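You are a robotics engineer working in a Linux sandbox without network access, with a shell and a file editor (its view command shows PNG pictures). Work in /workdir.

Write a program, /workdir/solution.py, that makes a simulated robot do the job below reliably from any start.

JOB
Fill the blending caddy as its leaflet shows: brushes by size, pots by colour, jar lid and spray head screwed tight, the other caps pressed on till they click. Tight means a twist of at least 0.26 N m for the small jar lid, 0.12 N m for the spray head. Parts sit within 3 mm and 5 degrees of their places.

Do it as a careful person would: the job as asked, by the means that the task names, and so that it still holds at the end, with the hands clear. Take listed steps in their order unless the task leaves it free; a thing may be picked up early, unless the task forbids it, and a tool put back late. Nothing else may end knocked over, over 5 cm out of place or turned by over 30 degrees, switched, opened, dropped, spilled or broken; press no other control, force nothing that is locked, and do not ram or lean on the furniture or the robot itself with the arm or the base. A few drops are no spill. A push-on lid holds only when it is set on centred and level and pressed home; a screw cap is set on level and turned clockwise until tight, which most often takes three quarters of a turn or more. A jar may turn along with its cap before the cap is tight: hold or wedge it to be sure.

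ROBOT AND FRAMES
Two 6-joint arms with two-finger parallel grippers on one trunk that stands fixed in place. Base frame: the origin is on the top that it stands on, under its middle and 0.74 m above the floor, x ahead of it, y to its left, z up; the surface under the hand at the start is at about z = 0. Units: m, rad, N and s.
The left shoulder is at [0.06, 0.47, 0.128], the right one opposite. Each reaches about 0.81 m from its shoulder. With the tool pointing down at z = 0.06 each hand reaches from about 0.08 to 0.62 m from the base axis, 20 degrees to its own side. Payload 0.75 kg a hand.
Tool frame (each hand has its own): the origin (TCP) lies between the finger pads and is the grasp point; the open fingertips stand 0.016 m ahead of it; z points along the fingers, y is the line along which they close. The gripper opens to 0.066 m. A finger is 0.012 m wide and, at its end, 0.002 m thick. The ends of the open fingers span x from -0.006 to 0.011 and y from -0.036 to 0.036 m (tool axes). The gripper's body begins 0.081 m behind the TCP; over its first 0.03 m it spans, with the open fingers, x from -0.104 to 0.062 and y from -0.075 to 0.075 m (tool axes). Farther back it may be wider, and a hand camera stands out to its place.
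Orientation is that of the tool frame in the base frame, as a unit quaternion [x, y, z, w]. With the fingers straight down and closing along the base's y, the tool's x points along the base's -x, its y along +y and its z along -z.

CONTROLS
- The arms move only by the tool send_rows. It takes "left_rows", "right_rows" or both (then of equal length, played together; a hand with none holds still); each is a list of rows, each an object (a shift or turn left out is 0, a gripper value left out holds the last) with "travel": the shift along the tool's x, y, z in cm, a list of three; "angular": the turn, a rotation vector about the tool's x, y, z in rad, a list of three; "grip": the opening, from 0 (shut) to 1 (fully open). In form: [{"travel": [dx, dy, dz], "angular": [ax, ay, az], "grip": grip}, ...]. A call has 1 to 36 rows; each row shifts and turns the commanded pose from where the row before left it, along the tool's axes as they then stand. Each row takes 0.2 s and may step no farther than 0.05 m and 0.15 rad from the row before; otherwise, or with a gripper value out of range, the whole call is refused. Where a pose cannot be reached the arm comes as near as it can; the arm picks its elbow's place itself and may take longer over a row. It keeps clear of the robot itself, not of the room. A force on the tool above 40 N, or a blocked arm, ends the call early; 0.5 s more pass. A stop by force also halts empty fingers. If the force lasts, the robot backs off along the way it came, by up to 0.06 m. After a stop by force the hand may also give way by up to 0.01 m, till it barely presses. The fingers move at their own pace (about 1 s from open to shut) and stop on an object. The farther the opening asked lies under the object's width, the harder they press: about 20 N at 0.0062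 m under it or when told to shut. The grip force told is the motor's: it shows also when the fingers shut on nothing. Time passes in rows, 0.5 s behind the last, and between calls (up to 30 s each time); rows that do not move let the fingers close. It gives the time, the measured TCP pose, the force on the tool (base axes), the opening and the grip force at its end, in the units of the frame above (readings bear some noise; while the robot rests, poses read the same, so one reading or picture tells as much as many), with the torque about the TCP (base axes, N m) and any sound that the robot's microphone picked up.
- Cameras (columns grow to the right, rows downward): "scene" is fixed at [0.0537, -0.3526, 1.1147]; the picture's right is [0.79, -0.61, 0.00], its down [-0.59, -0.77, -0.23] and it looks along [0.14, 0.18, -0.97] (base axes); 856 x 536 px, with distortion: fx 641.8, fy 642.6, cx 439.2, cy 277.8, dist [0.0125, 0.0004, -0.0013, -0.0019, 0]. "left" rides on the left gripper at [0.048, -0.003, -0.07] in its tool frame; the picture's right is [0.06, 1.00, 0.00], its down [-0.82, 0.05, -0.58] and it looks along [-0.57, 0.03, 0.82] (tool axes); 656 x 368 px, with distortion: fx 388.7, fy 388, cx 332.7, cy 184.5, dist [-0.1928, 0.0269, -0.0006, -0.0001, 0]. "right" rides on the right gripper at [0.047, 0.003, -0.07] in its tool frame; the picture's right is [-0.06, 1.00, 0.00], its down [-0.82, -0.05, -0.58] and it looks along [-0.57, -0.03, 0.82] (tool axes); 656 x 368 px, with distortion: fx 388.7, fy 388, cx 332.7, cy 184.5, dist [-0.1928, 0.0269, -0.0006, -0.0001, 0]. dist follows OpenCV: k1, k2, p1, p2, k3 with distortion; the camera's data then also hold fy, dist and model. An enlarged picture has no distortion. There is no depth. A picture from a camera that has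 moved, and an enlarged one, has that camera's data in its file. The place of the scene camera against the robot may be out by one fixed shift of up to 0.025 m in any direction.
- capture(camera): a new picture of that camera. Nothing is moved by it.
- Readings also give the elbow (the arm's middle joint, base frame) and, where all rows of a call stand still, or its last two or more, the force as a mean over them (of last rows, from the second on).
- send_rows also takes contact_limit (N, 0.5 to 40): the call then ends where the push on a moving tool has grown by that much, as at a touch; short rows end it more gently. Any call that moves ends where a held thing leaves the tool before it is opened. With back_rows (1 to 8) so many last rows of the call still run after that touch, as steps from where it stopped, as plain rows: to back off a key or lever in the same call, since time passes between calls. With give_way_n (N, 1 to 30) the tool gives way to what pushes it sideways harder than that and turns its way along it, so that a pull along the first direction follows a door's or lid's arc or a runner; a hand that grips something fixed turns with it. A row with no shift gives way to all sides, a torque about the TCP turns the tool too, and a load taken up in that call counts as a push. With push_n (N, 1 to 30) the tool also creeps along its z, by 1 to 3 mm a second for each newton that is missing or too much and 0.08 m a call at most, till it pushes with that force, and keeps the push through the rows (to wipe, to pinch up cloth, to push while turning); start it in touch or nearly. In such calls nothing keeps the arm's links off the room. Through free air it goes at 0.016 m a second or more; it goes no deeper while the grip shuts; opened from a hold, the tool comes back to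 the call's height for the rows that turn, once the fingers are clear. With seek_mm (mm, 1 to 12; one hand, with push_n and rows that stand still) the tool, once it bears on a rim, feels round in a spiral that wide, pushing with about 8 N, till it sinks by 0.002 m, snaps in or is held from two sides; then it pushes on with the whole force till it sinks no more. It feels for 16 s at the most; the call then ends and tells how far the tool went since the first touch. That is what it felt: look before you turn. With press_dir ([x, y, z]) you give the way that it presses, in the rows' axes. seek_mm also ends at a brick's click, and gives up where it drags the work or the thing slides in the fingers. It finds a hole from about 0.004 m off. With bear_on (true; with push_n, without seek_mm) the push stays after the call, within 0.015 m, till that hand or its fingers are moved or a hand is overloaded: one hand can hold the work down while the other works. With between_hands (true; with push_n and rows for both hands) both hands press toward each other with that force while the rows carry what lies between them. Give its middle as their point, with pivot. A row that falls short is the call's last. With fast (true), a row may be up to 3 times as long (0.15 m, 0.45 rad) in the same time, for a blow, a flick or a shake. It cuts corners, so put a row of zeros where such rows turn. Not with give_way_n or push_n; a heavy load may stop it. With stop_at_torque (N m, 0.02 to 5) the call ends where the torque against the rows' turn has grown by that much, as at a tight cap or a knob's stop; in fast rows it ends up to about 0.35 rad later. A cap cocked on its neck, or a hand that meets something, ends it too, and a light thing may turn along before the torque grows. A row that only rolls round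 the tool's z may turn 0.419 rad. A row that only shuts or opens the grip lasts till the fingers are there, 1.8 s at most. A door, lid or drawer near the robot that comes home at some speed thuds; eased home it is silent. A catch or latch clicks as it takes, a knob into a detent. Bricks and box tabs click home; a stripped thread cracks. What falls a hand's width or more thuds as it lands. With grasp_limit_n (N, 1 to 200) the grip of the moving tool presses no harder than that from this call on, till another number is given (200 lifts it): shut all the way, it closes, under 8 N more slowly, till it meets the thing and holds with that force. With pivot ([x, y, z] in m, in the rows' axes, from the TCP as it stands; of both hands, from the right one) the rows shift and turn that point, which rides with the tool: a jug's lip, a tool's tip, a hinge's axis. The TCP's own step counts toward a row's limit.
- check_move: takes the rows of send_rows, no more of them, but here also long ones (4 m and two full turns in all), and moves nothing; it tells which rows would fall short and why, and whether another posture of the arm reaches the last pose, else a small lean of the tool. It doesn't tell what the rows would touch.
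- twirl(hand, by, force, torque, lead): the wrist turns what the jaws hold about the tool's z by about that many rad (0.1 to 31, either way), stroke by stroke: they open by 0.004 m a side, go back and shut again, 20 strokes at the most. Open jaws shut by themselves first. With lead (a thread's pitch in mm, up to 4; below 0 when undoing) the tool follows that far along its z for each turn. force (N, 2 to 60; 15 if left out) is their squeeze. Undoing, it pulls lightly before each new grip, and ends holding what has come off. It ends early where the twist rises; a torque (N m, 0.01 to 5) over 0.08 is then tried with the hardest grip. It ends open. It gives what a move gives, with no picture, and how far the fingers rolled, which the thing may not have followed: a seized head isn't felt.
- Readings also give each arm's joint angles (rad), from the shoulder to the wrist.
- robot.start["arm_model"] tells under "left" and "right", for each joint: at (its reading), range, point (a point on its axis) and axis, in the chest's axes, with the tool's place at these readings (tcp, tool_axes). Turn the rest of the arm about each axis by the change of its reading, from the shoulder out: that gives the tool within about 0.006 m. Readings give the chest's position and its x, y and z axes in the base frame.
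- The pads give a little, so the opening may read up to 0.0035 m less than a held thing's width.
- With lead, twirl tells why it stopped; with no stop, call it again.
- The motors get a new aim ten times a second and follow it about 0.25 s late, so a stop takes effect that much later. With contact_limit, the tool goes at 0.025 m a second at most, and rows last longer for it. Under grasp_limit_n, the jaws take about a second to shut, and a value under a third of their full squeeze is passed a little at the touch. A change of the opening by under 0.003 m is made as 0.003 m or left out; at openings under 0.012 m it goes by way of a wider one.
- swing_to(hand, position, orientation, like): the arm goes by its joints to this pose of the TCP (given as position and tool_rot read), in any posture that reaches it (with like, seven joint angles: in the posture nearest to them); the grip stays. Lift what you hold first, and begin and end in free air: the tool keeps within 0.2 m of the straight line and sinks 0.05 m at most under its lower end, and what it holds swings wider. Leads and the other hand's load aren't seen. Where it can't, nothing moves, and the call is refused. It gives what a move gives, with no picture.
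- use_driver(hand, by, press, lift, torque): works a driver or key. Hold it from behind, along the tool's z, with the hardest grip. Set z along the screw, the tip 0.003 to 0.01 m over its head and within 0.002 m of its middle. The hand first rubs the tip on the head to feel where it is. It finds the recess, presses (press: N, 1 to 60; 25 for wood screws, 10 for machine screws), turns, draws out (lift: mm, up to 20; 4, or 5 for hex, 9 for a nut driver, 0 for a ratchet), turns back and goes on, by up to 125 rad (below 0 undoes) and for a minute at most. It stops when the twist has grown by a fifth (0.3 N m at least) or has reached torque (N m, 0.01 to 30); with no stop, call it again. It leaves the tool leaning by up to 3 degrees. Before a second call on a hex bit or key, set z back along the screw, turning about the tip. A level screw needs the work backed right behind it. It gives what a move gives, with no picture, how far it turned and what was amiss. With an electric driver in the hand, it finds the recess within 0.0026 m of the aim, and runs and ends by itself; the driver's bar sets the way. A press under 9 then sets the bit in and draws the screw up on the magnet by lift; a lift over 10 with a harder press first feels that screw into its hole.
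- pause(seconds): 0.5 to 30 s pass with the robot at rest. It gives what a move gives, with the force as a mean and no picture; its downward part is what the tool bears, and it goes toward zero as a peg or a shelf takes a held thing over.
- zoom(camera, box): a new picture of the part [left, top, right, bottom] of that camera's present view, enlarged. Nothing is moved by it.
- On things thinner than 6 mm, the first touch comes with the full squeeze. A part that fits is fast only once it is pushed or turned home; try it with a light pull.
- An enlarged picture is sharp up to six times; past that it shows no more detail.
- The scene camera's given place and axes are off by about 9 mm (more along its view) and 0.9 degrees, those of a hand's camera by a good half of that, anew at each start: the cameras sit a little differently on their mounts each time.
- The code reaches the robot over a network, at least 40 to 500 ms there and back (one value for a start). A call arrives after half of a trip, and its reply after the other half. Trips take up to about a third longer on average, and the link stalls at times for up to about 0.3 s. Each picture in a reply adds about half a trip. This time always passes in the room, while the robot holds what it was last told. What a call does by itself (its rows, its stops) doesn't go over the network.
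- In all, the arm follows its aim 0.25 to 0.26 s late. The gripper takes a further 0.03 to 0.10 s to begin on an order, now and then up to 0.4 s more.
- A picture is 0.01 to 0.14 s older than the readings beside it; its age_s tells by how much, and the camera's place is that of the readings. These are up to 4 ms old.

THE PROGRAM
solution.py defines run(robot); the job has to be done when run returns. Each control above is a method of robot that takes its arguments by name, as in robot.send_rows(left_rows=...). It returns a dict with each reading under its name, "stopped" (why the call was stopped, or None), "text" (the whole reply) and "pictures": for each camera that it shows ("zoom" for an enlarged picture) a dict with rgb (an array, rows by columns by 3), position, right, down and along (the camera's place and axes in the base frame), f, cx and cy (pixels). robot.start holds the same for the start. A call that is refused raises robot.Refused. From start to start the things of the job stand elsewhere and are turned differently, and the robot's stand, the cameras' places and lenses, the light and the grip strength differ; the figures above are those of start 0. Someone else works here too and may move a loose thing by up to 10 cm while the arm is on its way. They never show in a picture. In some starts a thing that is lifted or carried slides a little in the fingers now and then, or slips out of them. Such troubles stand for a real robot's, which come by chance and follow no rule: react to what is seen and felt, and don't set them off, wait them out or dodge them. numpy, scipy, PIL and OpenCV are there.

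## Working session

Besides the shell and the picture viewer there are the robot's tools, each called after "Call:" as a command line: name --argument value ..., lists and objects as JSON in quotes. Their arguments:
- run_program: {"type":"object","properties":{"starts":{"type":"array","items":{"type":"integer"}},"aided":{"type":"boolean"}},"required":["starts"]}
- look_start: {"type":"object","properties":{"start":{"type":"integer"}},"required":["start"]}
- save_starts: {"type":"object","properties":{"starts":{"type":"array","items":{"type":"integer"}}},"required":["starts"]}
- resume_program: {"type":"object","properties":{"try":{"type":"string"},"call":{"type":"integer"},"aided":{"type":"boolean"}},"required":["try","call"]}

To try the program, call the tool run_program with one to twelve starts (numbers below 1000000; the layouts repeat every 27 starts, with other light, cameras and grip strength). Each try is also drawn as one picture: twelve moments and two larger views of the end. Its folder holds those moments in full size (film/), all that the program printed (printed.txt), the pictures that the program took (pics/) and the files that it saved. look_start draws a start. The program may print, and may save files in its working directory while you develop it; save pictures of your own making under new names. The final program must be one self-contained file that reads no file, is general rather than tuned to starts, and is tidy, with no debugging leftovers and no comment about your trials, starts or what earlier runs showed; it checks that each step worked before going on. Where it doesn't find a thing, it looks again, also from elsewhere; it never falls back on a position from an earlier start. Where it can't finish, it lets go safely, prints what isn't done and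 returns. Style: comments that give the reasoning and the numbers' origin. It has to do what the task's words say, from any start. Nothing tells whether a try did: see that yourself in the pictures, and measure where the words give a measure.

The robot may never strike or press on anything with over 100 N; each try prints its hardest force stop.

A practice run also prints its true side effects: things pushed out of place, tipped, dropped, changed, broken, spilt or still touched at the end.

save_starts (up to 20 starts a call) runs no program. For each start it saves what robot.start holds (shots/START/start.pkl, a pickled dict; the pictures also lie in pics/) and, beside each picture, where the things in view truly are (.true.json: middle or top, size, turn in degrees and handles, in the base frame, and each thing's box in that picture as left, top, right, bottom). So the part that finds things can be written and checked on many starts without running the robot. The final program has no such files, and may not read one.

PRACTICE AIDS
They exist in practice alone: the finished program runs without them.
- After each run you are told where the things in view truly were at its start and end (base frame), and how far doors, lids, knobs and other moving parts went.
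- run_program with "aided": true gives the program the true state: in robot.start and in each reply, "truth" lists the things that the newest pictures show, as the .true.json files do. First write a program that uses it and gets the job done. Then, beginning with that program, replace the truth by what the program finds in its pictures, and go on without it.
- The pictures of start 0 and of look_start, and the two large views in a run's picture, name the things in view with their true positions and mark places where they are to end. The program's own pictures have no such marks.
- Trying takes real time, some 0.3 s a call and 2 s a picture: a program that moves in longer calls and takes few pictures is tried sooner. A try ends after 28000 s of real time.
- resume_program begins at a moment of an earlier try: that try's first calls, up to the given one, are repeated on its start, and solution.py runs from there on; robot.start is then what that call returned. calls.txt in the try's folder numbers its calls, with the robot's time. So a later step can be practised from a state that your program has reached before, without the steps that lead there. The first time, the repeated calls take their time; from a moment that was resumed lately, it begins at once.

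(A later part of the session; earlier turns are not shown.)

```bash
cd /workdir; python3 -c "
import cv2, numpy as np
ims=[cv2.imread(f'shots/{i}/pics/000_scene.png') for i in range(40)]
for k in range(10):
    a=np.vstack([np.hstack(ims[4*k:4*k+2]),np.hstack(ims[4*k+2:4*k+4])])
    cv2.imwrite(f'tmp/sc{k}.png',a)
"
cat > tmp/tr.py <<'E'
import json,glob,collections
names=collections.OrderedDict()
for s in range(40):
    seen={}
    for c in ['scene','left','right']:
        for t in json.load(open(f'shots/{s}/pics/000_{c}.true.json'))['things']:
            seen[t['name']]=t
    for n,t in seen.items(): names.setdefault(n,[]).append((s,t))
for n,l in names.items():
    print(n,len(l),l[0][1]['size'], set(k for s,t in l for k in t.keys()))
    print('   ',' '.join(f"{s}:({t['centre'][0]:.3f},{t['centre'][1]:.3f},{t['centre'][2]:.3f},{t['yaw']:.0f},{t['tilt']})" for s,t in l if s<30))
E
python3 tmp/tr.py
```

```text
blending caddy 40 [0.29, 0.194, 0.089] {'name', 'yaw', 'centre', 'tilt', 'box', 'foot_top_z', 'size'}
    0:(0.295,-0.170,0.045,-90,0) 1:(0.295,-0.170,0.045,-90,0) 2:(0.295,-0.120,0.045,-90,0) 3:(0.256,-0.122,0.045,-94,0) 4:(0.301,-0.172,0.045,-89,0) 5:(0.256,-0.121,0.045,-90,0) 6:(0.295,-0.220,0.045,-90,0) 7:(0.229,-0.172,0.045,-93,0) 8:(0.295,-0.270,0.045,-90,0) 9:(0.233,-0.181,0.045,173,0) 10:(0.286,-0.222,0.045,-87,0) 11:(0.284,-0.171,0.045,-92,0) 12:(0.201,-0.116,0.045,92,0) 13:(0.290,-0.219,0.045,-88,0) 14:(0.306,-0.169,0.045,-93,0) 15:(0.297,-0.176,0.045,-90,0) 16:(0.271,-0.120,0.045,-93,0) 17:(0.304,-0.175,0.045,-89,0) 18:(0.297,-0.214,0.045,-91,0) 19:(0.295,-0.220,0.045,-90,0) 20:(0.295,-0.220,0.045,-90,0) 21:(0.283,-0.170,0.045,-85,0) 22:(0.295,-0.170,0.045,-90,0) 23:(0.295,-0.270,0.045,-90,0) 24:(0.272,-0.170,0.045,93,0) 25:(0.295,-0.120,0.045,-90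,0) 26:(0.212,-0.233,0.045,-176,0) 27:(0.295,-0.170,0.045,-90,0) 28:(0.295,-0.170,0.045,-90,0) 29:(0.295,-0.120,0.045,-90,0)
white paint pot 40 [0.038, 0.038, 0.044] {'name', 'yaw', 'centre', 'tilt', 'box', 'foot_top_z', 'size'}
    0:(0.265,0.032,0.022,-83,0) 1:(0.274,0.019,0.022,-104,0) 2:(0.278,0.084,0.022,-91,0) 3:(0.191,0.068,0.022,-170,0) 4:(0.272,0.036,0.022,-86,0) 5:(0.238,0.065,0.022,-88,0) 6:(0.295,0.049,0.022,167,0) 7:(0.233,0.024,0.022,-94,0) 8:(0.275,-0.071,0.022,-47,0) 9:(0.253,-0.006,0.022,156,0) 10:(0.270,-0.019,0.022,-95,0) 11:(0.224,0.063,0.022,94,0) 12:(0.217,0.076,0.022,-94,0) 13:(0.276,-0.022,0.022,-92,0) 14:(0.284,0.021,0.022,-108,0) 15:(0.268,0.030,0.022,-88,0) 16:(0.284,0.066,0.022,-90,0) 17:(0.269,0.031,0.022,-96,0) 18:(0.274,-0.032,0.022,-89,0) 19:(0.269,-0.024,0.022,-86,0) 20:(0.288,-0.030,0.022,-162,0) 21:(0.274,0.032,0.022,-87,0) 22:(0.220,0.024,0.022,86,0) 23:(0.227,-0.086,0.022,-96,0) 24:(0.294,0.021,0.022,-82,0) 25:(0.140,-0.031,0.022,23,0) 26:(0.297,-0.072,0.022,102,0) 27:(0.265,0.032,0.022,-83,0) 28:(0.274,0.019,0.022,-104,0) 29:(0.278,0.084,0.022,-91,0)
teal paint pot 40 [0.038, 0.038, 0.044] {'name', 'yaw', 'centre', 'tilt', 'foot_top_z', 'size'}
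    0:(0.208,0.104,0.022,-146,0) 1:(0.152,0.087,0.022,11,0) 2:(0.107,0.133,0.022,-99,0) 3:(0.157,0.129,0.022,7,0) 4:(0.095,0.094,0.022,-169,0) 5:(0.054,0.092,0.022,-108,0) 6:(0.136,0.025,0.022,13,0) 7:(0.162,0.094,0.022,-106,0) 8:(0.076,-0.084,0.022,-55,0) 9:(0.094,0.001,0.022,-44,0) 10:(0.175,-0.029,0.022,-42,0) 11:(0.053,0.096,0.022,-22,0) 12:(-0.043,0.077,0.022,-7,0) 13:(0.112,-0.057,0.022,-110,0) 14:(0.085,-0.022,0.022,-96,0) 15:(0.213,0.101,0.022,-63,0) 16:(0.201,0.092,0.022,84,0) 17:(0.115,0.078,0.022,-104,0) 18:(0.109,0.028,0.022,-140,0) 19:(0.083,-0.102,0.022,5,0) 20:(0.099,0.027,0.022,-125,0) 21:(0.097,-0.002,0.022,-152,0) 22:(0.206,0.113,0.022,-13,0) 23:(0.175,-0.014,0.022,-127,0) 24:(0.089,0.033,0.022,-95,0) 25:(0.056,0.089,0.022,160,0) 26:(0.164,0.046,0.022,170,0) 27:(0.208,0.104,0.022,-146,0) 28:(0.152,0.087,0.022,11,0) 29:(0.107,0.133,0.022,-99,0)
blue paint pot 40 [0.038, 0.038, 0.044] {'name', 'yaw', 'centre', 'tilt', 'foot_top_z', 'size'}
    0:(0.170,0.043,0.022,-89,0) 1:(0.047,-0.141,0.022,-145,0) 2:(0.193,0.101,0.022,59,0) 3:(0.051,-0.102,0.022,-154,0) 4:(0.210,0.059,0.022,-109,0) 5:(0.139,0.099,0.022,142,0) 6:(0.129,-0.078,0.022,-3,0) 7:(0.085,-0.037,0.022,-70,0) 8:(0.159,-0.061,0.022,132,0) 9:(0.186,0.023,0.022,128,0) 10:(0.105,-0.220,0.022,-120,0) 11:(0.125,-0.125,0.022,-149,0) 12:(0.154,0.121,0.022,-113,0) 13:(0.207,-0.029,0.022,-64,0) 14:(0.077,-0.119,0.022,99,0) 15:(0.085,-0.053,0.022,-81,0) 16:(0.093,0.083,0.022,-157,0) 17:(0.205,0.038,0.022,-81,0) 18:(0.055,-0.195,0.022,-30,0) 19:(0.180,-0.028,0.022,-113,0) 20:(0.101,-0.118,0.022,-105,0) 21:(0.170,0.043,0.022,-98,0) 22:(0.062,-0.111,0.022,-15,0) 23:(0.056,-0.123,0.022,-136,0) 24:(0.070,-0.065,0.022,121,0) 25:(0.141,0.085,0.022,-98,0) 26:(0.235,-0.079,0.022,11,0) 27:(0.170,0.043,0.022,-89,0) 28:(0.047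,-0.141,0.022,-145,0) 29:(0.193,0.101,0.022,59,0)
purple paint pot 40 [0.038, 0.038, 0.044] {'name', 'yaw', 'centre', 'tilt', 'box', 'foot_top_z', 'size'}
    0:(0.282,0.102,0.022,-91,0) 1:(0.232,0.094,0.022,-112,0) 2:(0.284,0.147,0.022,-96,0) 3:(0.134,0.069,0.022,-87,0) 4:(0.292,0.094,0.022,-87,0) 5:(0.221,0.148,0.022,-106,0) 6:(0.243,-0.012,0.022,101,0) 7:(0.242,0.091,0.022,67,0) 8:(0.297,0.000,0.022,-96,0) 9:(0.166,0.132,0.022,100,0) 10:(0.253,0.046,0.022,-13,0) 11:(0.289,0.088,0.022,-105,0) 12:(0.216,0.145,0.022,-90,0) 13:(0.247,0.051,0.022,-78,0) 14:(0.249,0.091,0.022,-94,0) 15:(0.291,0.110,0.022,-114,0) 16:(0.296,0.151,0.022,5,0) 17:(0.258,0.105,0.022,-85,0) 18:(0.239,0.044,0.022,-86,0) 19:(0.292,0.037,0.022,-88,0) 20:(0.224,0.029,0.022,-107,0) 21:(0.218,0.111,0.022,-111,0) 22:(0.283,0.079,0.022,100,0) 23:(0.288,-0.005,0.022,-91,0) 24:(0.185,0.034,0.022,-89,0) 25:(0.221,0.108,0.022,170,0) 26:(0.250,0.005,0.022,127,0) 27:(0.282,0.102,0.022,-91,0) 28:(0.232,0.094,0.022,-112,0) 29:(0.284,0.147,0.022,-96,0)
small mist bottle 40 [0.036, 0.036, 0.074] {'name', 'yaw', 'centre', 'tilt', 'box', 'foot_top_z', 'size'}
    0:(0.459,0.052,0.037,-173,0) 1:(0.568,0.124,0.037,-173,0) 2:(0.516,0.252,0.037,174,0) 3:(0.550,0.081,0.037,-28,0) 4:(0.151,-0.031,0.037,-20,0) 5:(0.008,0.245,0.037,-82,0) 6:(0.603,-0.058,0.037,23,0) 7:(0.383,0.318,0.037,165,0) 8:(0.522,-0.255,0.037,-86,0) 9:(0.583,-0.091,0.037,173,0) 10:(0.409,0.204,0.037,55,0) 11:(0.128,0.138,0.037,-170,0) 12:(0.516,0.181,0.037,-59,0) 13:(0.047,0.093,0.037,-120,0) 14:(0.572,0.145,0.037,-17,0) 15:(0.164,0.265,0.037,115,0) 16:(0.573,0.018,0.037,-138,0) 17:(0.137,0.231,0.037,115,0) 18:(0.441,-0.199,0.037,-97,0) 19:(0.538,0.070,0.037,-86,0) 20:(0.577,0.199,0.037,101,0) 21:(0.457,0.250,0.037,134,0) 22:(0.575,-0.035,0.037,126,0)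 23:(0.541,-0.104,0.037,-96,0) 24:(0.496,0.242,0.037,2,0) 25:(0.559,0.152,0.037,-12,0) 26:(0.566,-0.094,0.037,159,0) 27:(0.459,0.052,0.037,-173,0) 28:(0.568,0.124,0.037,-173,0) 29:(0.516,0.252,0.037,174,0)
small retarder jar 40 [0.048, 0.048, 0.062] {'name', 'yaw', 'centre', 'tilt', 'box', 'foot_top_z', 'size'}
    0:(0.407,0.203,0.031,-96,0) 1:(0.350,0.189,0.031,-89,0) 2:(0.425,0.217,0.031,-115,0) 3:(0.385,0.235,0.031,24,0) 4:(0.336,0.168,0.031,-159,0) 5:(0.341,0.260,0.031,-179,0) 6:(0.358,0.109,0.031,-89,0) 7:(0.336,0.201,0.031,7,0) 8:(0.534,0.107,0.031,-168,0) 9:(0.474,0.278,0.031,-177,0) 10:(0.424,0.102,0.031,-82,0) 11:(0.366,0.194,0.031,-95,0) 12:(0.339,0.250,0.031,164,0) 13:(0.387,0.161,0.031,-80,0) 14:(0.355,0.150,0.031,-92,0) 15:(0.395,0.216,0.031,-159,0) 16:(0.359,0.218,0.031,-80,0) 17:(0.459,0.168,0.031,-65,0) 18:(0.444,0.135,0.031,-79,0) 19:(0.406,0.142,0.031,-79,0) 20:(0.356,0.153,0.031,27,0) 21:(0.369,0.197,0.031,179,0) 22:(0.377,0.174,0.031,-64,0) 23:(0.390,0.087,0.031,-105,0) 24:(0.435,0.138,0.031,-71,0) 25:(0.352,0.212,0.031,-75,0) 26:(0.469,0.161,0.031,-37,0) 27:(0.407,0.203,0.031,-96,0) 28:(0.350,0.189,0.031,-89,0) 29:(0.425,0.217,0.031,-115,0)
rinse cup 40 [0.056, 0.056, 0.066] {'name', 'yaw', 'centre', 'tilt', 'box', 'foot_top_z', 'size'}
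    0:(0.477,-0.259,0.033,-83,0) 1:(0.557,-0.008,0.033,-86,0) 2:(0.096,-0.084,0.033,-145,0) 3:(0.521,-0.058,0.033,-119,0) 4:(0.502,0.070,0.033,18,0) 5:(0.306,0.180,0.033,-4,0) 6:(0.467,0.213,0.033,143,0) 7:(0.506,0.034,0.033,-12,0) 8:(0.648,-0.087,0.033,-111,0) 9:(0.420,0.193,0.033,-19,0) 10:(0.606,-0.098,0.033,143,0) 11:(0.561,0.112,0.033,-102,0) 12:(0.445,0.051,0.033,28,0) 13:(0.497,0.164,0.033,20,0) 14:(0.558,0.020,0.033,83,0) 15:(0.489,0.199,0.033,126,0) 16:(0.580,-0.063,0.033,142,0) 17:(0.087,-0.060,0.033,-7,0) 18:(0.559,0.005,0.033,102,0) 19:(0.127,0.050,0.033,81,0) 20:(0.479,0.113,0.033,-25,0) 21:(0.593,0.100,0.033,2,0) 22:(0.604,-0.125,0.033,-11,0) 23:(0.552,-0.241,0.033,151,0) 24:(0.610,0.015,0.033,90,0) 25:(0.537,0.280,0.033,-119,0) 26:(0.508,0.034,0.033,-8,0) 27:(0.477,-0.259,0.033,-83,0) 28:(0.557,-0.008,0.033,-86,0) 29:(0.096,-0.084,0.033,-145,0)
brush bridge 40 [0.284, 0.034, 0.01] {'name', 'yaw', 'centre', 'tilt', 'box', 'foot_top_z', 'size'}
    0:(0.345,-0.355,0.005,0,0) 1:(0.345,-0.355,0.005,0,0) 2:(0.328,-0.305,0.005,-1,0) 3:(0.259,-0.313,0.005,0,0) 4:(0.345,-0.355,0.005,0,0) 5:(0.278,-0.299,0.005,0,0) 6:(0.288,-0.407,0.005,-1,0) 7:(0.295,-0.355,0.005,0,0) 8:(0.361,-0.450,0.005,-1,0) 9:(0.257,-0.354,0.005,0,0) 10:(0.345,-0.405,0.005,0,0) 11:(0.345,-0.355,0.005,0,0) 12:(0.295,-0.305,0.005,0,0) 13:(0.286,-0.409,0.005,1,0) 14:(0.351,-0.361,0.005,-2,0) 15:(0.345,-0.355,0.005,0,0) 16:(0.335,-0.313,0.005,-4,0) 17:(0.345,-0.355,0.005,0,0) 18:(0.345,-0.405,0.005,0,0) 19:(0.345,-0.405,0.005,0,0) 20:(0.345,-0.405,0.005,0,0) 21:(0.345,-0.355,0.005,0,0) 22:(0.348,-0.355,0.005,3,0) 23:(0.334,-0.469,0.005,0,0) 24:(0.334,-0.356,0.005,0,0) 25:(0.345,-0.308,0.005,0,0) 26:(0.316,-0.405,0.005,-6,0) 27:(0.345,-0.355,0.005,0,0) 28:(0.345,-0.355,0.005,0,0) 29:(0.328,-0.305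,0.005,-1,0)
white blending brush 40 [0.013, 0.01, 0.207] {'name', 'yaw', 'centre', 'tilt', 'box', 'foot_top_z', 'size'}
    0:(0.343,-0.514,0.018,88,91) 1:(0.320,-0.521,0.018,101,91) 2:(0.367,-0.462,0.018,93,91) 3:(0.320,-0.469,0.018,89,91) 4:(0.310,-0.514,0.018,88,91) 5:(0.287,-0.461,0.018,92,91) 6:(0.370,-0.571,0.018,84,91) 7:(0.315,-0.522,0.018,96,91) 8:(0.366,-0.606,0.018,90,91) 9:(0.318,-0.521,0.018,92,91) 10:(0.296,-0.563,0.018,87,91) 11:(0.338,-0.509,0.018,87,91) 12:(0.295,-0.473,0.018,98,91) 13:(0.291,-0.579,0.018,89,91) 14:(0.306,-0.527,0.018,96,91) 15:(0.358,-0.521,0.018,102,91) 16:(0.315,-0.475,0.018,89,91) 17:(0.319,-0.523,0.018,99,91) 18:(0.296,-0.561,0.018,88,91) 19:(0.298,-0.564,0.018,90,91) 20:(0.298,-0.557,0.018,90,91) 21:(0.341,-0.511,0.018,94,91) 22:(0.317,-0.520,0.018,88,91) 23:(0.316,-0.628,0.018,91,91) 24:(0.349,-0.520,0.018,87,91) 25:(0.292,-0.468,0.018,83,91) 26:(0.318,-0.574,0.018,90,91) 27:(0.343,-0.514,0.018,88,91) 28:(0.320,-0.521,0.018,101,91) 29:(0.367,-0.462,0.018,93,91)
green blending brush 40 [0.019, 0.012, 0.21] {'name', 'yaw', 'centre', 'tilt', 'box', 'foot_top_z', 'size'}
    0:(0.348,-0.411,0.019,88,91) 1:(0.301,-0.419,0.019,101,91) 2:(0.364,-0.360,0.019,93,91) 3:(0.324,-0.366,0.019,89,91) 4:(0.314,-0.411,0.019,88,91) 5:(0.284,-0.358,0.019,92,91) 6:(0.383,-0.468,0.019,84,91) 7:(0.306,-0.419,0.019,96,91) 8:(0.367,-0.503,0.019,90,91) 9:(0.316,-0.418,0.019,92,91) 10:(0.303,-0.460,0.019,87,91) 11:(0.344,-0.406,0.019,87,91) 12:(0.282,-0.371,0.019,98,91) 13:(0.294,-0.476,0.019,89,91) 14:(0.297,-0.424,0.019,96,91) 15:(0.338,-0.420,0.019,102,91) 16:(0.318,-0.372,0.019,89,91) 17:(0.304,-0.421,0.019,99,91) 18:(0.301,-0.458,0.019,88,91) 19:(0.298,-0.461,0.019,90,91) 20:(0.299,-0.454,0.019,90,91) 21:(0.335,-0.409,0.019,94,91) 22:(0.323,-0.418,0.019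,88,91) 23:(0.315,-0.525,0.019,91,91) 24:(0.357,-0.418,0.019,87,91) 25:(0.305,-0.366,0.019,83,91) 26:(0.319,-0.471,0.019,90,91) 27:(0.348,-0.411,0.019,88,91) 28:(0.301,-0.419,0.019,101,91) 29:(0.364,-0.360,0.019,93,91)
blue blending brush 40 [0.026, 0.014, 0.213] {'name', 'yaw', 'centre', 'tilt', 'box', 'foot_top_z', 'size'}
    0:(0.341,-0.621,0.020,88,92) 1:(0.343,-0.625,0.020,101,92) 2:(0.376,-0.569,0.020,93,92) 3:(0.320,-0.576,0.020,89,92) 4:(0.309,-0.621,0.020,88,92) 5:(0.294,-0.568,0.020,92,92) 6:(0.361,-0.677,0.020,84,92) 7:(0.329,-0.628,0.020,96,92) 8:(0.368,-0.713,0.020,90,92) 9:(0.325,-0.628,0.020,92,92) 10:(0.293,-0.670,0.020,87,92) 11:(0.335,-0.616,0.020,87,92) 12:(0.313,-0.579,0.020,98,92) 13:(0.293,-0.686,0.020,89,92) 14:(0.319,-0.633,0.020,96,92) 15:(0.383,-0.625,0.020,102,92) 16:(0.316,-0.582,0.020,89,92) 17:(0.339,-0.628,0.020,99,92) 18:(0.294,-0.668,0.020,88,92) 19:(0.301,-0.671,0.020,90,92) 20:(0.301,-0.664,0.020,90,92) 21:(0.351,-0.618,0.020,94,92) 22:(0.316,-0.627,0.020,88,92) 23:(0.321,-0.735,0.020,91,92) 24:(0.346,-0.627,0.020,87,92) 25:(0.282,-0.574,0.020,83,92) 26:(0.322,-0.681,0.020,90,92) 27:(0.341,-0.621,0.020,88,92) 28:(0.343,-0.625,0.020,101,92) 29:(0.376,-0.569,0.020,93,92)
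red blending brush 40 [0.04, 0.015, 0.219] {'name', 'yaw', 'centre', 'tilt', 'box', 'foot_top_z', 'size'}
    0:(0.351,-0.465,0.021,88,92) 1:(0.316,-0.470,0.021,101,92) 2:(0.371,-0.412,0.021,93,92) 3:(0.327,-0.419,0.021,89,92) 4:(0.317,-0.464,0.021,88,92) 5:(0.290,-0.411,0.021,92,92) 6:(0.382,-0.521,0.021,84,92) 7:(0.316,-0.471,0.021,96,92) 8:(0.371,-0.556,0.021,90,92) 9:(0.322,-0.471,0.021,92,92) 10:(0.305,-0.514,0.021,87,92) 11:(0.346,-0.459,0.021,87,92) 12:(0.294,-0.423,0.021,98,92) 13:(0.298,-0.529,0.021,89,92) 14:(0.307,-0.476,0.021,96,92) 15:(0.353,-0.471,0.021,102,92) 16:(0.322,-0.426,0.021,89,92) 17:(0.317,-0.473,0.021,99,92) 18:(0.303,-0.511,0.021,88,92) 19:(0.303,-0.514,0.021,90,92) 20:(0.303,-0.507,0.021,90,92) 21:(0.344,-0.461,0.021,94,92) 22:(0.325,-0.471,0.021,88,92) 23:(0.320,-0.578,0.021,91,92) 24:(0.358,-0.471,0.021,87,92) 25:(0.304,-0.419,0.021,83,92) 26:(0.324,-0.524,0.021,90,92) 27:(0.351,-0.465,0.021,88,92) 28:(0.316,-0.470,0.021,101,92) 29:(0.371,-0.412,0.021,93,92)
black blending brush 40 [0.052, 0.017, 0.224] {'name', 'yaw', 'centre', 'tilt', 'box', 'foot_top_z', 'size'}
    0:(0.349,-0.569,0.021,88,92) 1:(0.338,-0.572,0.021,101,92) 2:(0.379,-0.516,0.021,93,92) 3:(0.327,-0.523,0.021,89,92) 4:(0.317,-0.568,0.021,88,92) 5:(0.297,-0.514,0.021,92,92) 6:(0.373,-0.625,0.021,84,92) 7:(0.329,-0.575,0.021,96,92) 8:(0.374,-0.660,0.021,90,92) 9:(0.329,-0.575,0.021,92,92) 10:(0.301,-0.618,0.021,87,92) 11:(0.343,-0.563,0.021,87,92) 12:(0.311,-0.526,0.021,98,92) 13:(0.299,-0.633,0.021,89,92) 14:(0.320,-0.580,0.021,96,92) 15:(0.377,-0.572,0.021,102,92) 16:(0.322,-0.530,0.021,89,92) 17:(0.336,-0.575,0.021,99,92) 18:(0.302,-0.615,0.021,88,92) 19:(0.306,-0.618,0.021,90,92) 20:(0.306,-0.611,0.021,90,92) 21:(0.353,-0.565,0.021,94,92) 22:(0.323,-0.575,0.021,88,92) 23:(0.325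,-0.682,0.021,91,92) 24:(0.355,-0.575,0.021,87,92) 25:(0.294,-0.522,0.021,83,92) 26:(0.327,-0.628,0.021,90,92) 27:(0.349,-0.569,0.021,88,92) 28:(0.338,-0.572,0.021,101,92) 29:(0.379,-0.516,0.021,93,92)
white pot lid 40 [0.043, 0.043, 0.012] {'name', 'yaw', 'centre', 'tilt', 'box', 'foot_top_z', 'size'}
    0:(0.309,0.180,0.006,-82,0) 1:(0.273,0.184,0.006,-84,0) 2:(0.333,0.248,0.006,-109,0) 3:(0.214,0.229,0.006,-88,0) 4:(0.246,0.175,0.006,147,0) 5:(0.222,0.233,0.006,-89,0) 6:(0.264,0.113,0.006,9,0) 7:(0.253,0.185,0.006,-104,0) 8:(0.176,0.046,0.006,-106,0) 9:(0.275,0.185,0.006,-73,0) 10:(0.310,0.121,0.006,-60,0) 11:(0.279,0.159,0.006,165,0) 12:(0.247,0.229,0.006,-94,0) 13:(0.286,0.122,0.006,-86,0) 14:(0.275,0.174,0.006,-85,0) 15:(0.297,0.181,0.006,-69,0) 16:(0.239,0.221,0.006,29,0) 17:(0.343,0.196,0.006,-106,0) 18:(0.265,0.138,0.006,-88,0) 19:(0.245,0.111,0.006,-126,0) 20:(0.269,0.102,0.006,-80,0) 21:(0.294,0.159,0.006,-76,0) 22:(0.282,0.187,0.006,-88,0) 23:(0.304,0.089,0.006,-86,0) 24:(0.323,0.190,0.006,-65,0) 25:(0.257,0.183,0.006,51,0) 26:(0.241,0.091,0.006,-94,0) 27:(0.309,0.180,0.006,-82,0) 28:(0.273,0.184,0.006,-84,0) 29:(0.333,0.248,0.006,-109,0)
teal pot lid 40 [0.043, 0.043, 0.012] {'name', 'yaw', 'centre', 'tilt', 'box', 'foot_top_z', 'size'}
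    0:(0.357,0.020,0.006,-90,0) 1:(0.376,0.028,0.006,-95,0) 2:(0.376,0.068,0.006,-98,0) 3:(0.360,0.076,0.006,-94,0) 4:(0.405,0.024,0.006,-66,0) 5:(0.351,0.087,0.006,-89,0) 6:(0.354,-0.025,0.006,-74,0) 7:(0.335,0.016,0.006,-85,0) 8:(0.355,-0.080,0.006,-90,0) 9:(0.424,-0.015,0.006,111,0) 10:(0.356,-0.026,0.006,-101,0) 11:(0.312,0.024,0.006,-86,0) 12:(0.288,0.085,0.006,-89,0) 13:(0.436,-0.068,0.006,-71,0) 14:(0.357,0.020,0.006,-90,0) 15:(0.383,0.021,0.006,22,0) 16:(0.356,0.072,0.006,-95,0) 17:(0.357,0.020,0.006,-90,0) 18:(0.354,-0.026,0.006,-99,0) 19:(0.334,-0.031,0.006,-83,0) 20:(0.378,0.003,0.006,-90,0) 21:(0.355,0.032,0.006,-94,0) 22:(0.464,-0.003,0.006,-104,0) 23:(0.375,-0.085,0.006,-97,0) 24:(0.419,0.003,0.006,-106,0) 25:(0.314,0.074,0.006,161,0) 26:(0.364,-0.034,0.006,-94,0) 27:(0.357,0.020,0.006,-90,0) 28:(0.376,0.028,0.006,-95,0) 29:(0.376,0.068,0.006,-98,0)
```

View /workdir/tmp/sc2.png

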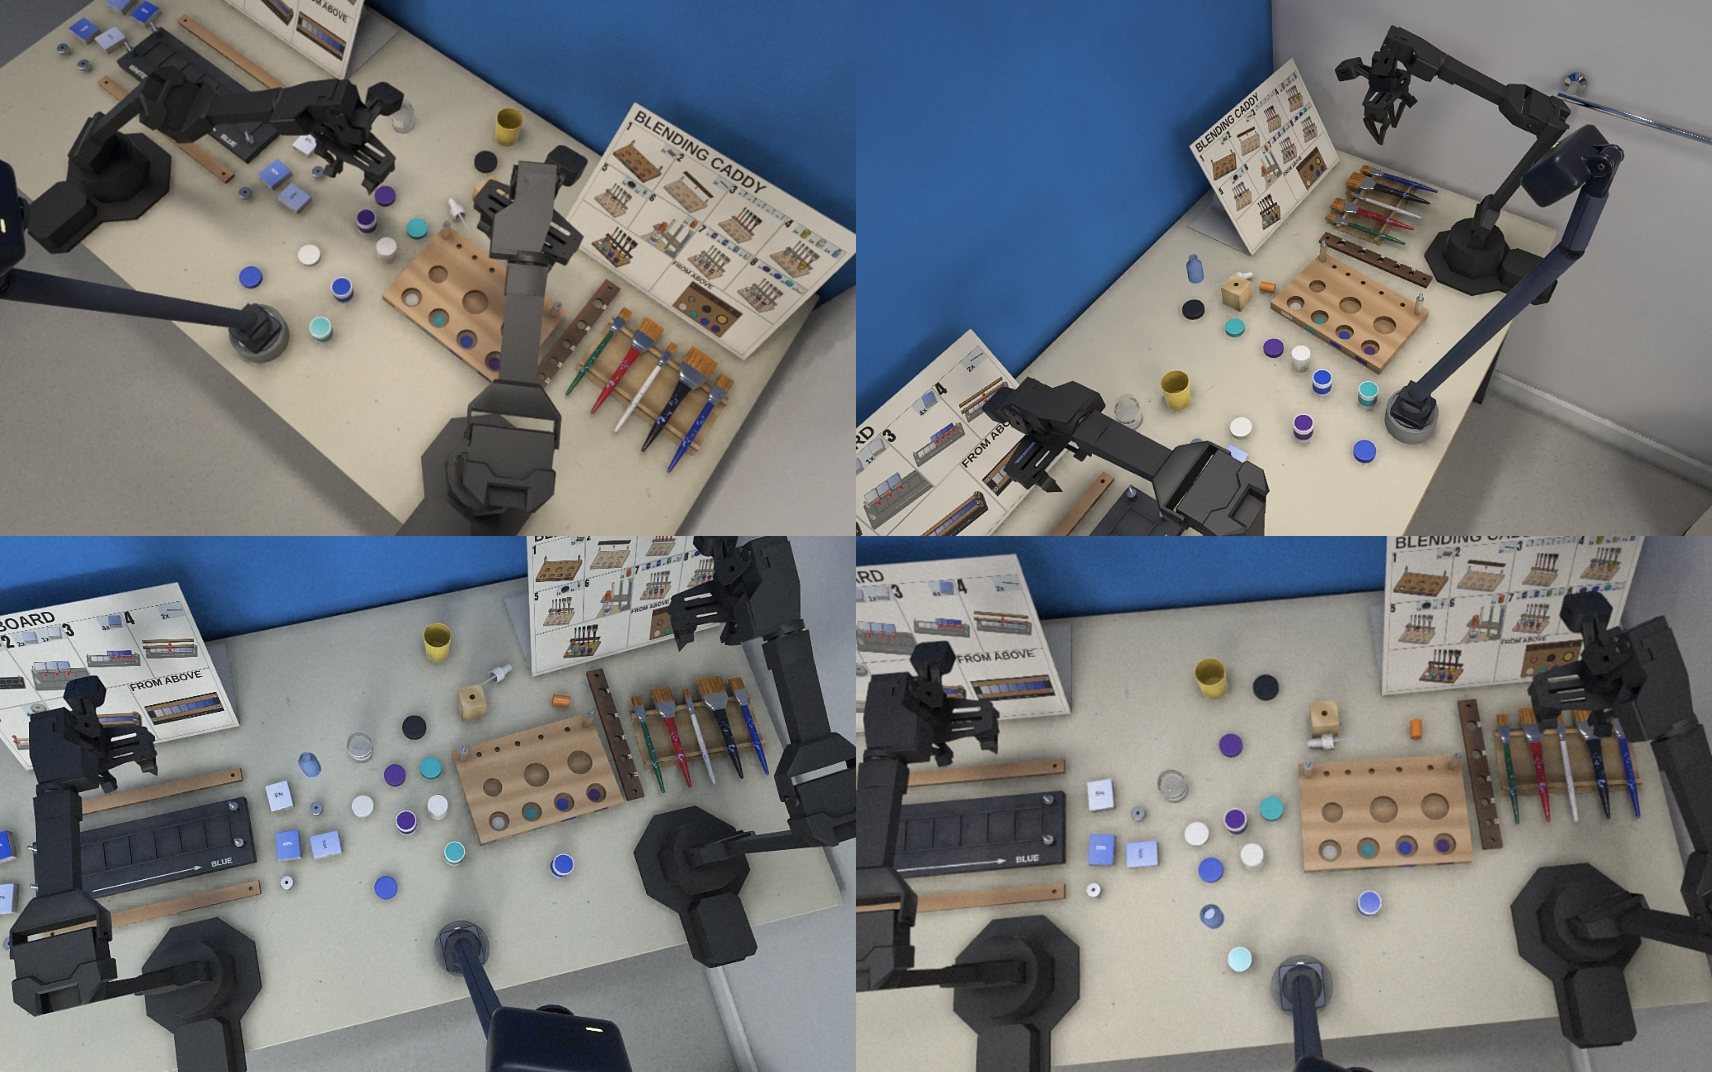

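```bash
cd /workdir; python3 -c "
import cv2, numpy as np
ims=[cv2.imread(f'shots/{i}/pics/000_scene.png') for i in (12,13,24,26)]
a=np.vstack([np.hstack(ims[0:2]),np.hstack(ims[2:4])])
cv2.imwrite(f'tmp/a.png',a)
"
cat > solution.py <<'E'
import numpy as np, cv2
def proj(p,X):
    d=np.array(X)-p['position']
    z=d@p['along']
    return p['cx']+p['f']*(d@p['right'])/z, p['cy']+p['f']*(d@p['down'])/z
def run(robot):
    print([m for m in dir(robot) if not m.startswith('_')])
    s=robot.start
    print(s.keys())
    if 'truth' in s: print(s['truth'])
    r=robot.swing_to(hand='right',position=[0.25,-0.6,0.25],orientation=[0,1,0,0])
    print(r['text']); print(r.keys())
    r=robot.zoom(camera='scene',box=[490,20,856,290])
    print(r['text']); print(r.keys(), {k:(v if k!='rgb' else v.shape) for k,v in r['pictures']['zoom'].items()})
    for i in range(3):
        for j in range(3):
            x=500+i*110; y=40+j*80
            r=robot.zoom(camera='scene',box=[x,y,x+142,y+90])
E
```

```text
(no output)
```

View /workdir/tmp/a.png

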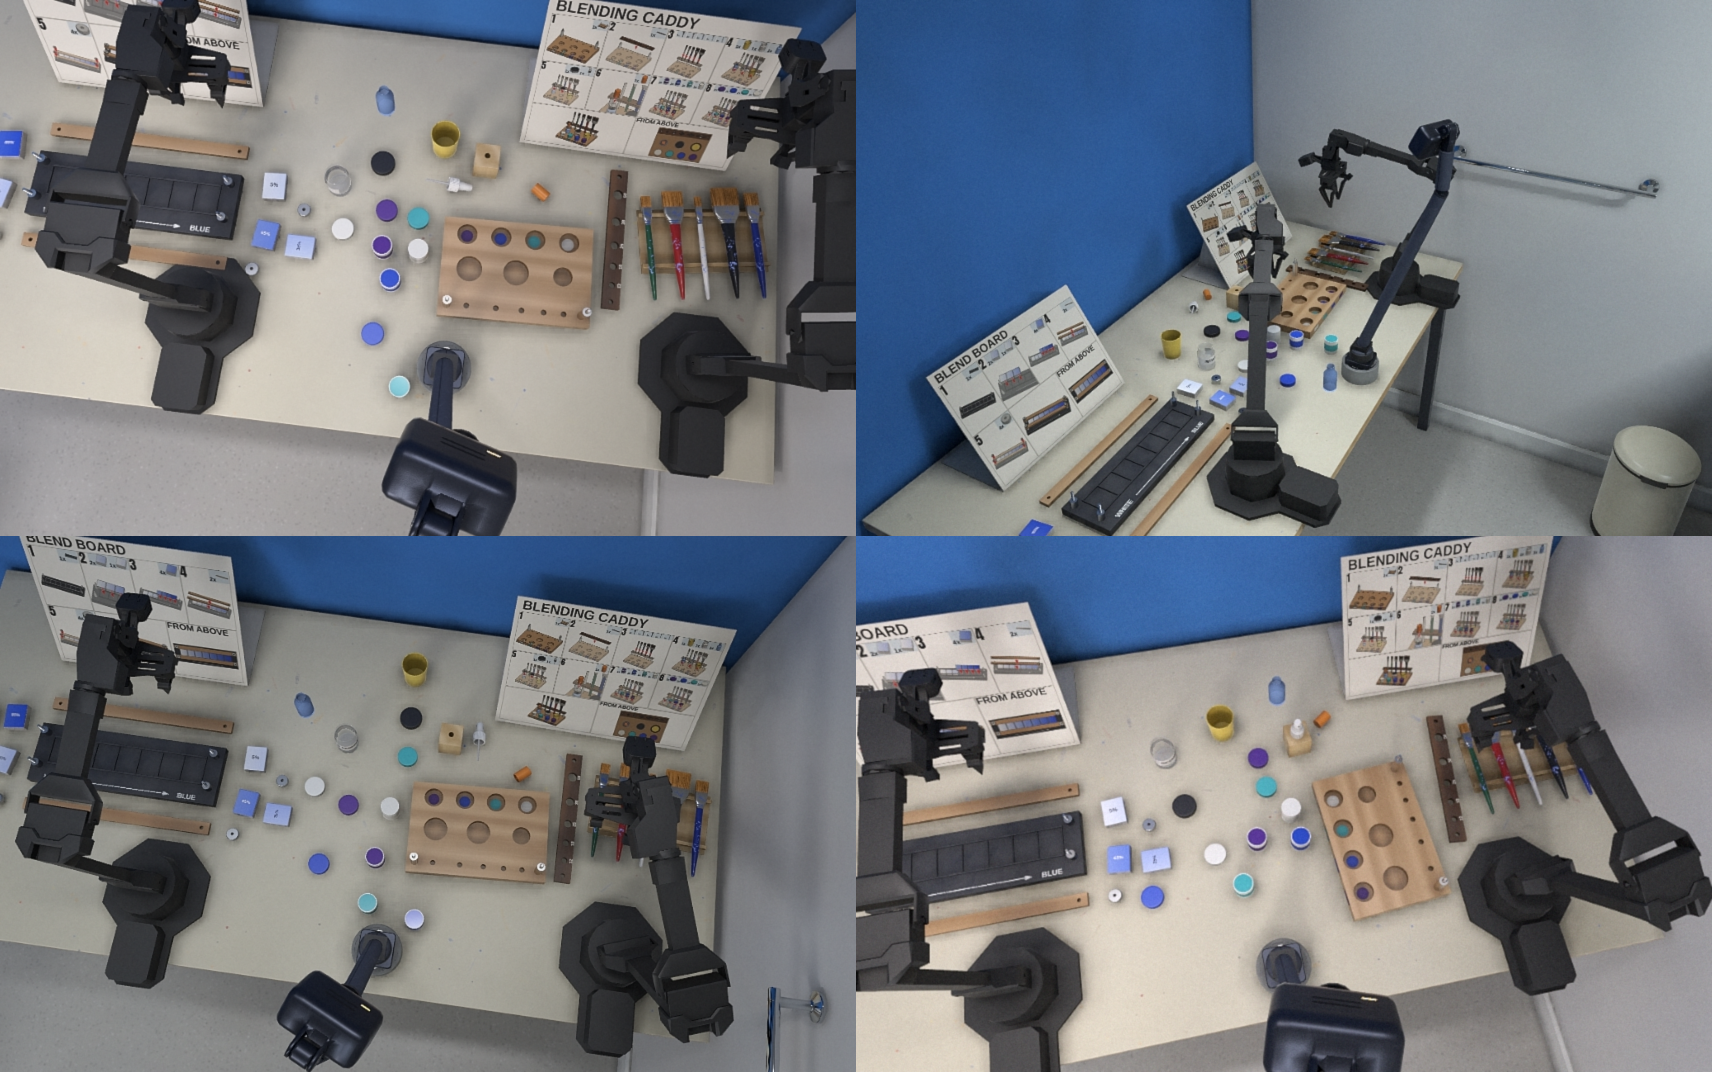

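Call:
run_program --starts '[4]' --aided true

```text
start 4: the program crashed; ended at 5 s after 9 calls; force stops 0; side effects: none; picture: runs/004_start4/film.png
truly, at the start (base frame, m): blending caddy middle [0.301, -0.172, 0.045], turned -89.0 degrees; white paint pot middle [0.272, 0.036, 0.022], turned -86.0 degrees; teal paint pot middle [0.095, 0.094, 0.022], turned -169.0 degrees; blue paint pot middle [0.21, 0.059, 0.022], turned -109.0 degrees; purple paint pot middle [0.292, 0.094, 0.022], turned -87.0 degrees; small mist bottle middle [0.151, -0.031, 0.037], turned -20.0 degrees; small retarder jar middle [0.336, 0.168, 0.031], turned -159.0 degrees; rinse cup middle [0.502, 0.07, 0.033], turned 18.0 degrees; brush bridge middle [0.345, -0.355, 0.005], turned 0.0 degrees; white blending brush middle [0.31, -0.514, 0.018], turned 88.0 degrees; green blending brush middle [0.314, -0.411, 0.019], turned 88.0 degrees; blue blending brush middle [0.309, -0.621, 0.02], turned 88.0 degrees; red blending brush middle [0.317, -0.464, 0.021], turned 88.0 degrees; black blending brush middle [0.317, -0.568, 0.021], turned 88.0 degrees; white pot lid middle [0.246, 0.175, 0.006], turned 147.0 degrees; teal pot lid middle [0.405, 0.024, 0.006], turned -66.0 degrees
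truly, at the end (base frame, m): blending caddy middle [0.301, -0.172, 0.045], turned -89.0 degrees; white paint pot middle [0.272, 0.036, 0.022], turned -86.0 degrees; teal paint pot middle [0.095, 0.094, 0.022], turned -169.0 degrees; blue paint pot middle [0.21, 0.059, 0.022], turned -109.0 degrees; purple paint pot middle [0.292, 0.094, 0.022], turned -87.0 degrees; small mist bottle middle [0.151, -0.031, 0.037], turned -20.0 degrees; small retarder jar middle [0.336, 0.168, 0.031], turned -159.0 degrees; rinse cup middle [0.502, 0.07, 0.033], turned 18.0 degrees; brush bridge middle [0.345, -0.355, 0.005], turned 0.0 degrees; white blending brush middle [0.31, -0.514, 0.018], turned 88.0 degrees; green blending brush middle [0.314, -0.411, 0.019], turned 88.0 degrees; blue blending brush middle [0.309, -0.621, 0.02], turned 88.0 degrees; red blending brush middle [0.317, -0.464, 0.021], turned 88.0 degrees; black blending brush middle [0.317, -0.568, 0.021], turned 88.0 degrees; white pot lid middle [0.246, 0.175, 0.006], turned 147.0 degrees; teal pot lid middle [0.405, 0.024, 0.006], turned -66.0 degrees
': [0.317, -0.568, 0.021], 'size': [0.052, 0.017, 0.224], 'yaw': 88.0, 'tilt': 92, 'foot_top_z': [0.009, 0.034]}, {'name': 'white pot lid', 'centre': [0.246, 0.175, 0.006], 'size': [0.043, 0.043, 0.012], 'yaw': 147.0, 'tilt': 0, 'foot_top_z': [0.0, 0.012]}, {'name': 'teal pot lid', 'centre': [0.405, 0.024, 0.006], 'size': [0.043, 0.043, 0.012], 'yaw': -66.0, 'tilt': 0, 'foot_top_z': [0.0, 0.012]}]
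time: 2.2
left_position: [0.2872, -0.0029, 0.2147]
left_tool_rot: [0.004, 1.0, 0.011, -0.006]
left_ft_force: [3.2, -6.7, 3.2]
left_moment: [0.11, 0.0, 0.02]
left_gripper_width: 0.066
left_finger_force: 0.0
left_joint angles: [1.122, 0.763, 0.0, 0.429, 0.003, 1.972, 1.114]
left_elbow: [0.1689, 0.2438, 0.3039]
right_position: [0.251, -0.5992, 0.2466]
right_tool_rot: [-0.001, 1.0, 0.005, -0.008]
right_ft_force: [5.2, -1.8, 3.7]
right_moment: [0.11, 0.12, -0.09]
right_gripper_width: 0.066
right_finger_force: 0.1
right_joint angles: [-0.593, -0.408, 0.0, 1.916, 0.0, 1.655, -0.595]
right_elbow: [0.006, -0.434, 0.4269]
chest position: [0.0001, 0.0002, 0.128]
chest axes: [[1.0, 0.0, 0.0], [0.0, 1.0, 0.0], [0.0, 0.0, 1.0]]
dict_keys(['stopped', 'text', 'time', 'left_position', 'left_tool_rot', 'left_ft_force', 'left_moment', 'left_gripper_width', 'left_finger_force', 'left_joint angles', 'left_elbow', 'right_position', 'right_tool_rot', 'right_ft_force', 'right_moment', 'right_gripper_width', 'right_finger_force', 'right_joint angles', 'right_elbow', 'chest position', 'chest axes', 'truth', 'pictures'])
1.99 times; it has an f, cx and cy of its own
dict_keys(['stopped', 'text', '1.99 times; it has an f, cx and cy of its own', 'truth', 'pictures']) {'position': array([-0.0835, -0.2995,  1.0687]), 'right': array([ 0.3232, -0.9463,  0.    ]), 'down': array([-0.8693, -0.2969, -0.3951]), 'along': array([ 0.3739,  0.1277, -0.9186]), 'f': 1457.9, 'cx': -24.5, 'cy': 511.7, 'age_s': 0.023, 'rgb': (537, 856, 3)}
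Traceback (most recent call last):
  File "solution.py", line 18, in run
    r=robot.zoom(camera='scene',box=[x,y,x+142,y+90])
Refused: 862 is not a number from 0 to 856
```

```bash
cd /workdir; ls -R runs/004_start4; cat runs/004_start4/calls.txt; head -c 600 runs/004_start4/printed.txt
```

```text
runs/004_start4:
calls.txt
film
film.png
pics
printed.txt
solution.py

runs/004_start4/film:
00_0s.png
01_0s.png
02_0s.png
03_0s.png
04_0s.png
05_0s.png
06_5s.png
07_5s.png
08_5s.png
09_5s.png
10_5s.png
11_5s.png

runs/004_start4/pics:
000_left.json
000_left.png
000_right.json
000_right.png
000_scene.json
000_scene.png
002_zoom.json
002_zoom.png
003_zoom.json
003_zoom.png
004_zoom.json
004_zoom.png
005_zoom.json
005_zoom.png
006_zoom.json
006_zoom.png
007_zoom.json
007_zoom.png
008_zoom.json
008_zoom.png
1 2.2 s swing_to
2 2.4 s zoom
3 2.7 s zoom
4 3.0 s zoom
5 3.3 s zoom
6 3.6 s zoom
7 3.9 s zoom
8 4.2 s zoom
['Refused', 'start']
dict_keys(['stopped', 'text', 'time', 'left_position', 'left_tool_rot', 'left_ft_force', 'left_moment', 'left_gripper_width', 'left_finger_force', 'left_joint angles', 'left_elbow', 'right_position', 'right_tool_rot', 'right_ft_force', 'right_moment', 'right_gripper_width', 'right_finger_force', 'right_joint angles', 'right_elbow', 'chest position', 'chest axes', 'truth', 'pictures', 'arm_model'])
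[{'name': 'blending caddy', 'centre': [0.301, -0.172, 0.045], 'size': [0.29, 0.194, 0.089], 'yaw': -89.0, 'tilt': 0, 'foot_top_z': [0.0, 0.089]}, {'name': 'white paint pot', 'cen
```

View /workdir/runs/004_start4/pics/002_zoom.png

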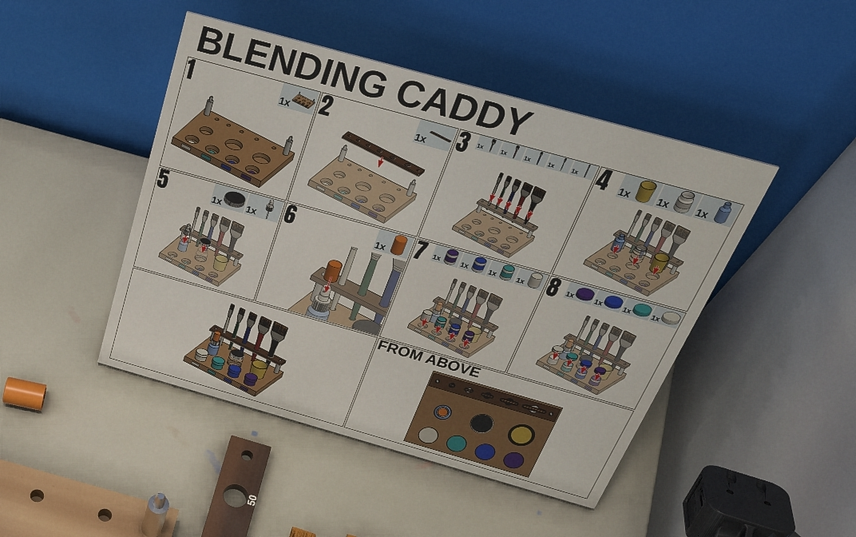

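View /workdir/runs/004_start4/film.png

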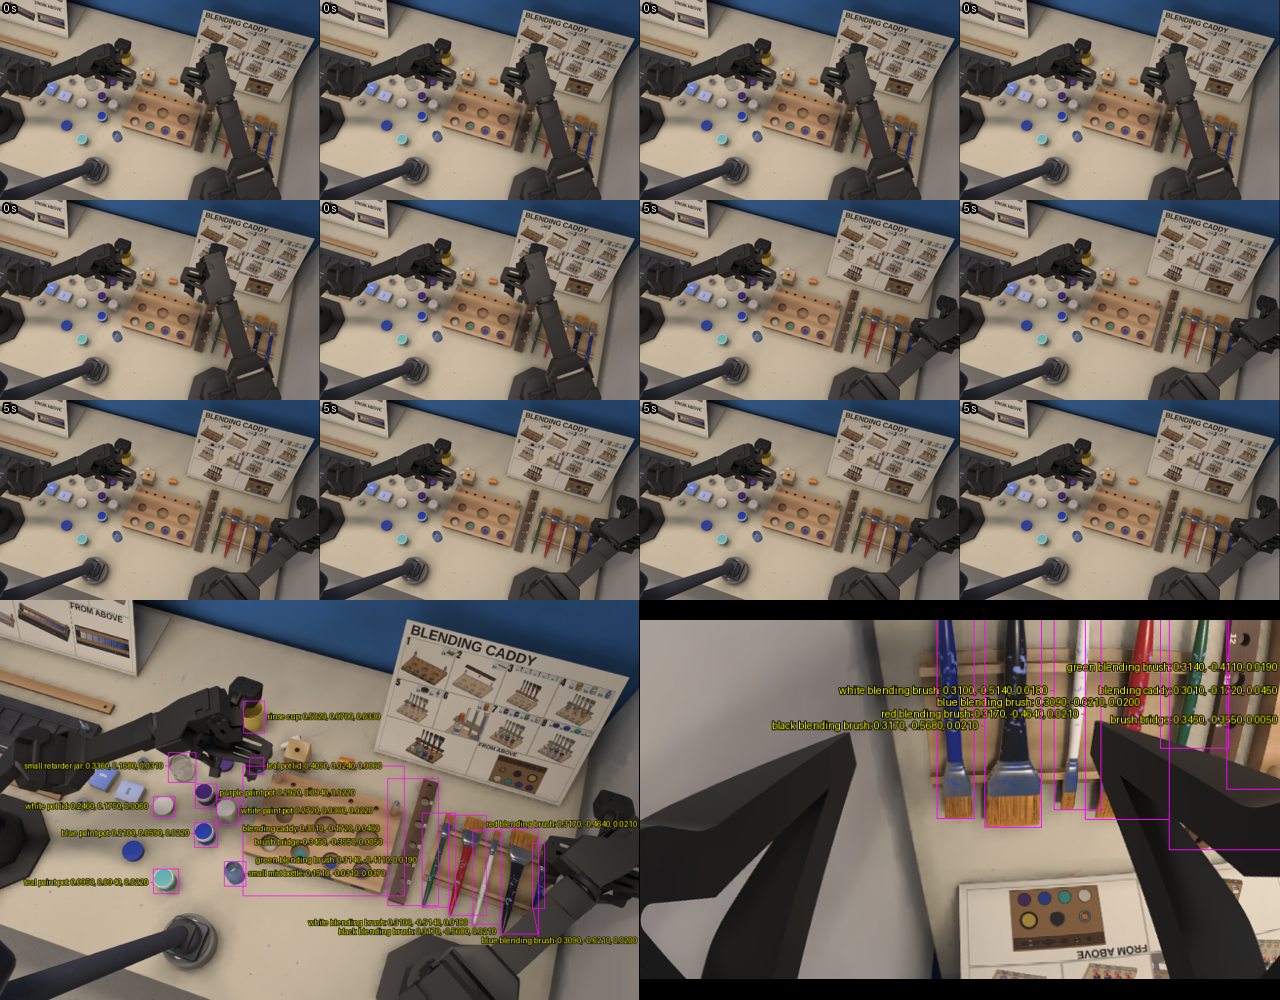

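```bash
cd /workdir; cat > solution.py <<'E'
import numpy as np, cv2
def run(robot):
    r=robot.swing_to(hand='right',position=[0.25,-0.6,0.25],orientation=[0,1,0,0])
    r=robot.swing_to(hand='left',position=[0.25,0.5,0.25],orientation=[0,1,0,0])
    def z(x,y,w=130):
        h=w*536/856
        b=[int(x-w/2),int(y-h/2),int(x+w/2),int(y+h/2)]
        b=[max(b[0],0),max(b[1],0),min(b[2],856),min(b[3],536)]
        r=robot.zoom(camera='scene',box=b)
    for x,y in [(600,95),(700,112),(770,135),(545,150),(620,160),(690,170),(770,190),(560,200),(690,225)]:
        z(x,y)
    z(430,310,300); z(400,200,160); z(550,340,240); z(660,360,280); z(260,270,200)
E
```

```text
(no output)
```

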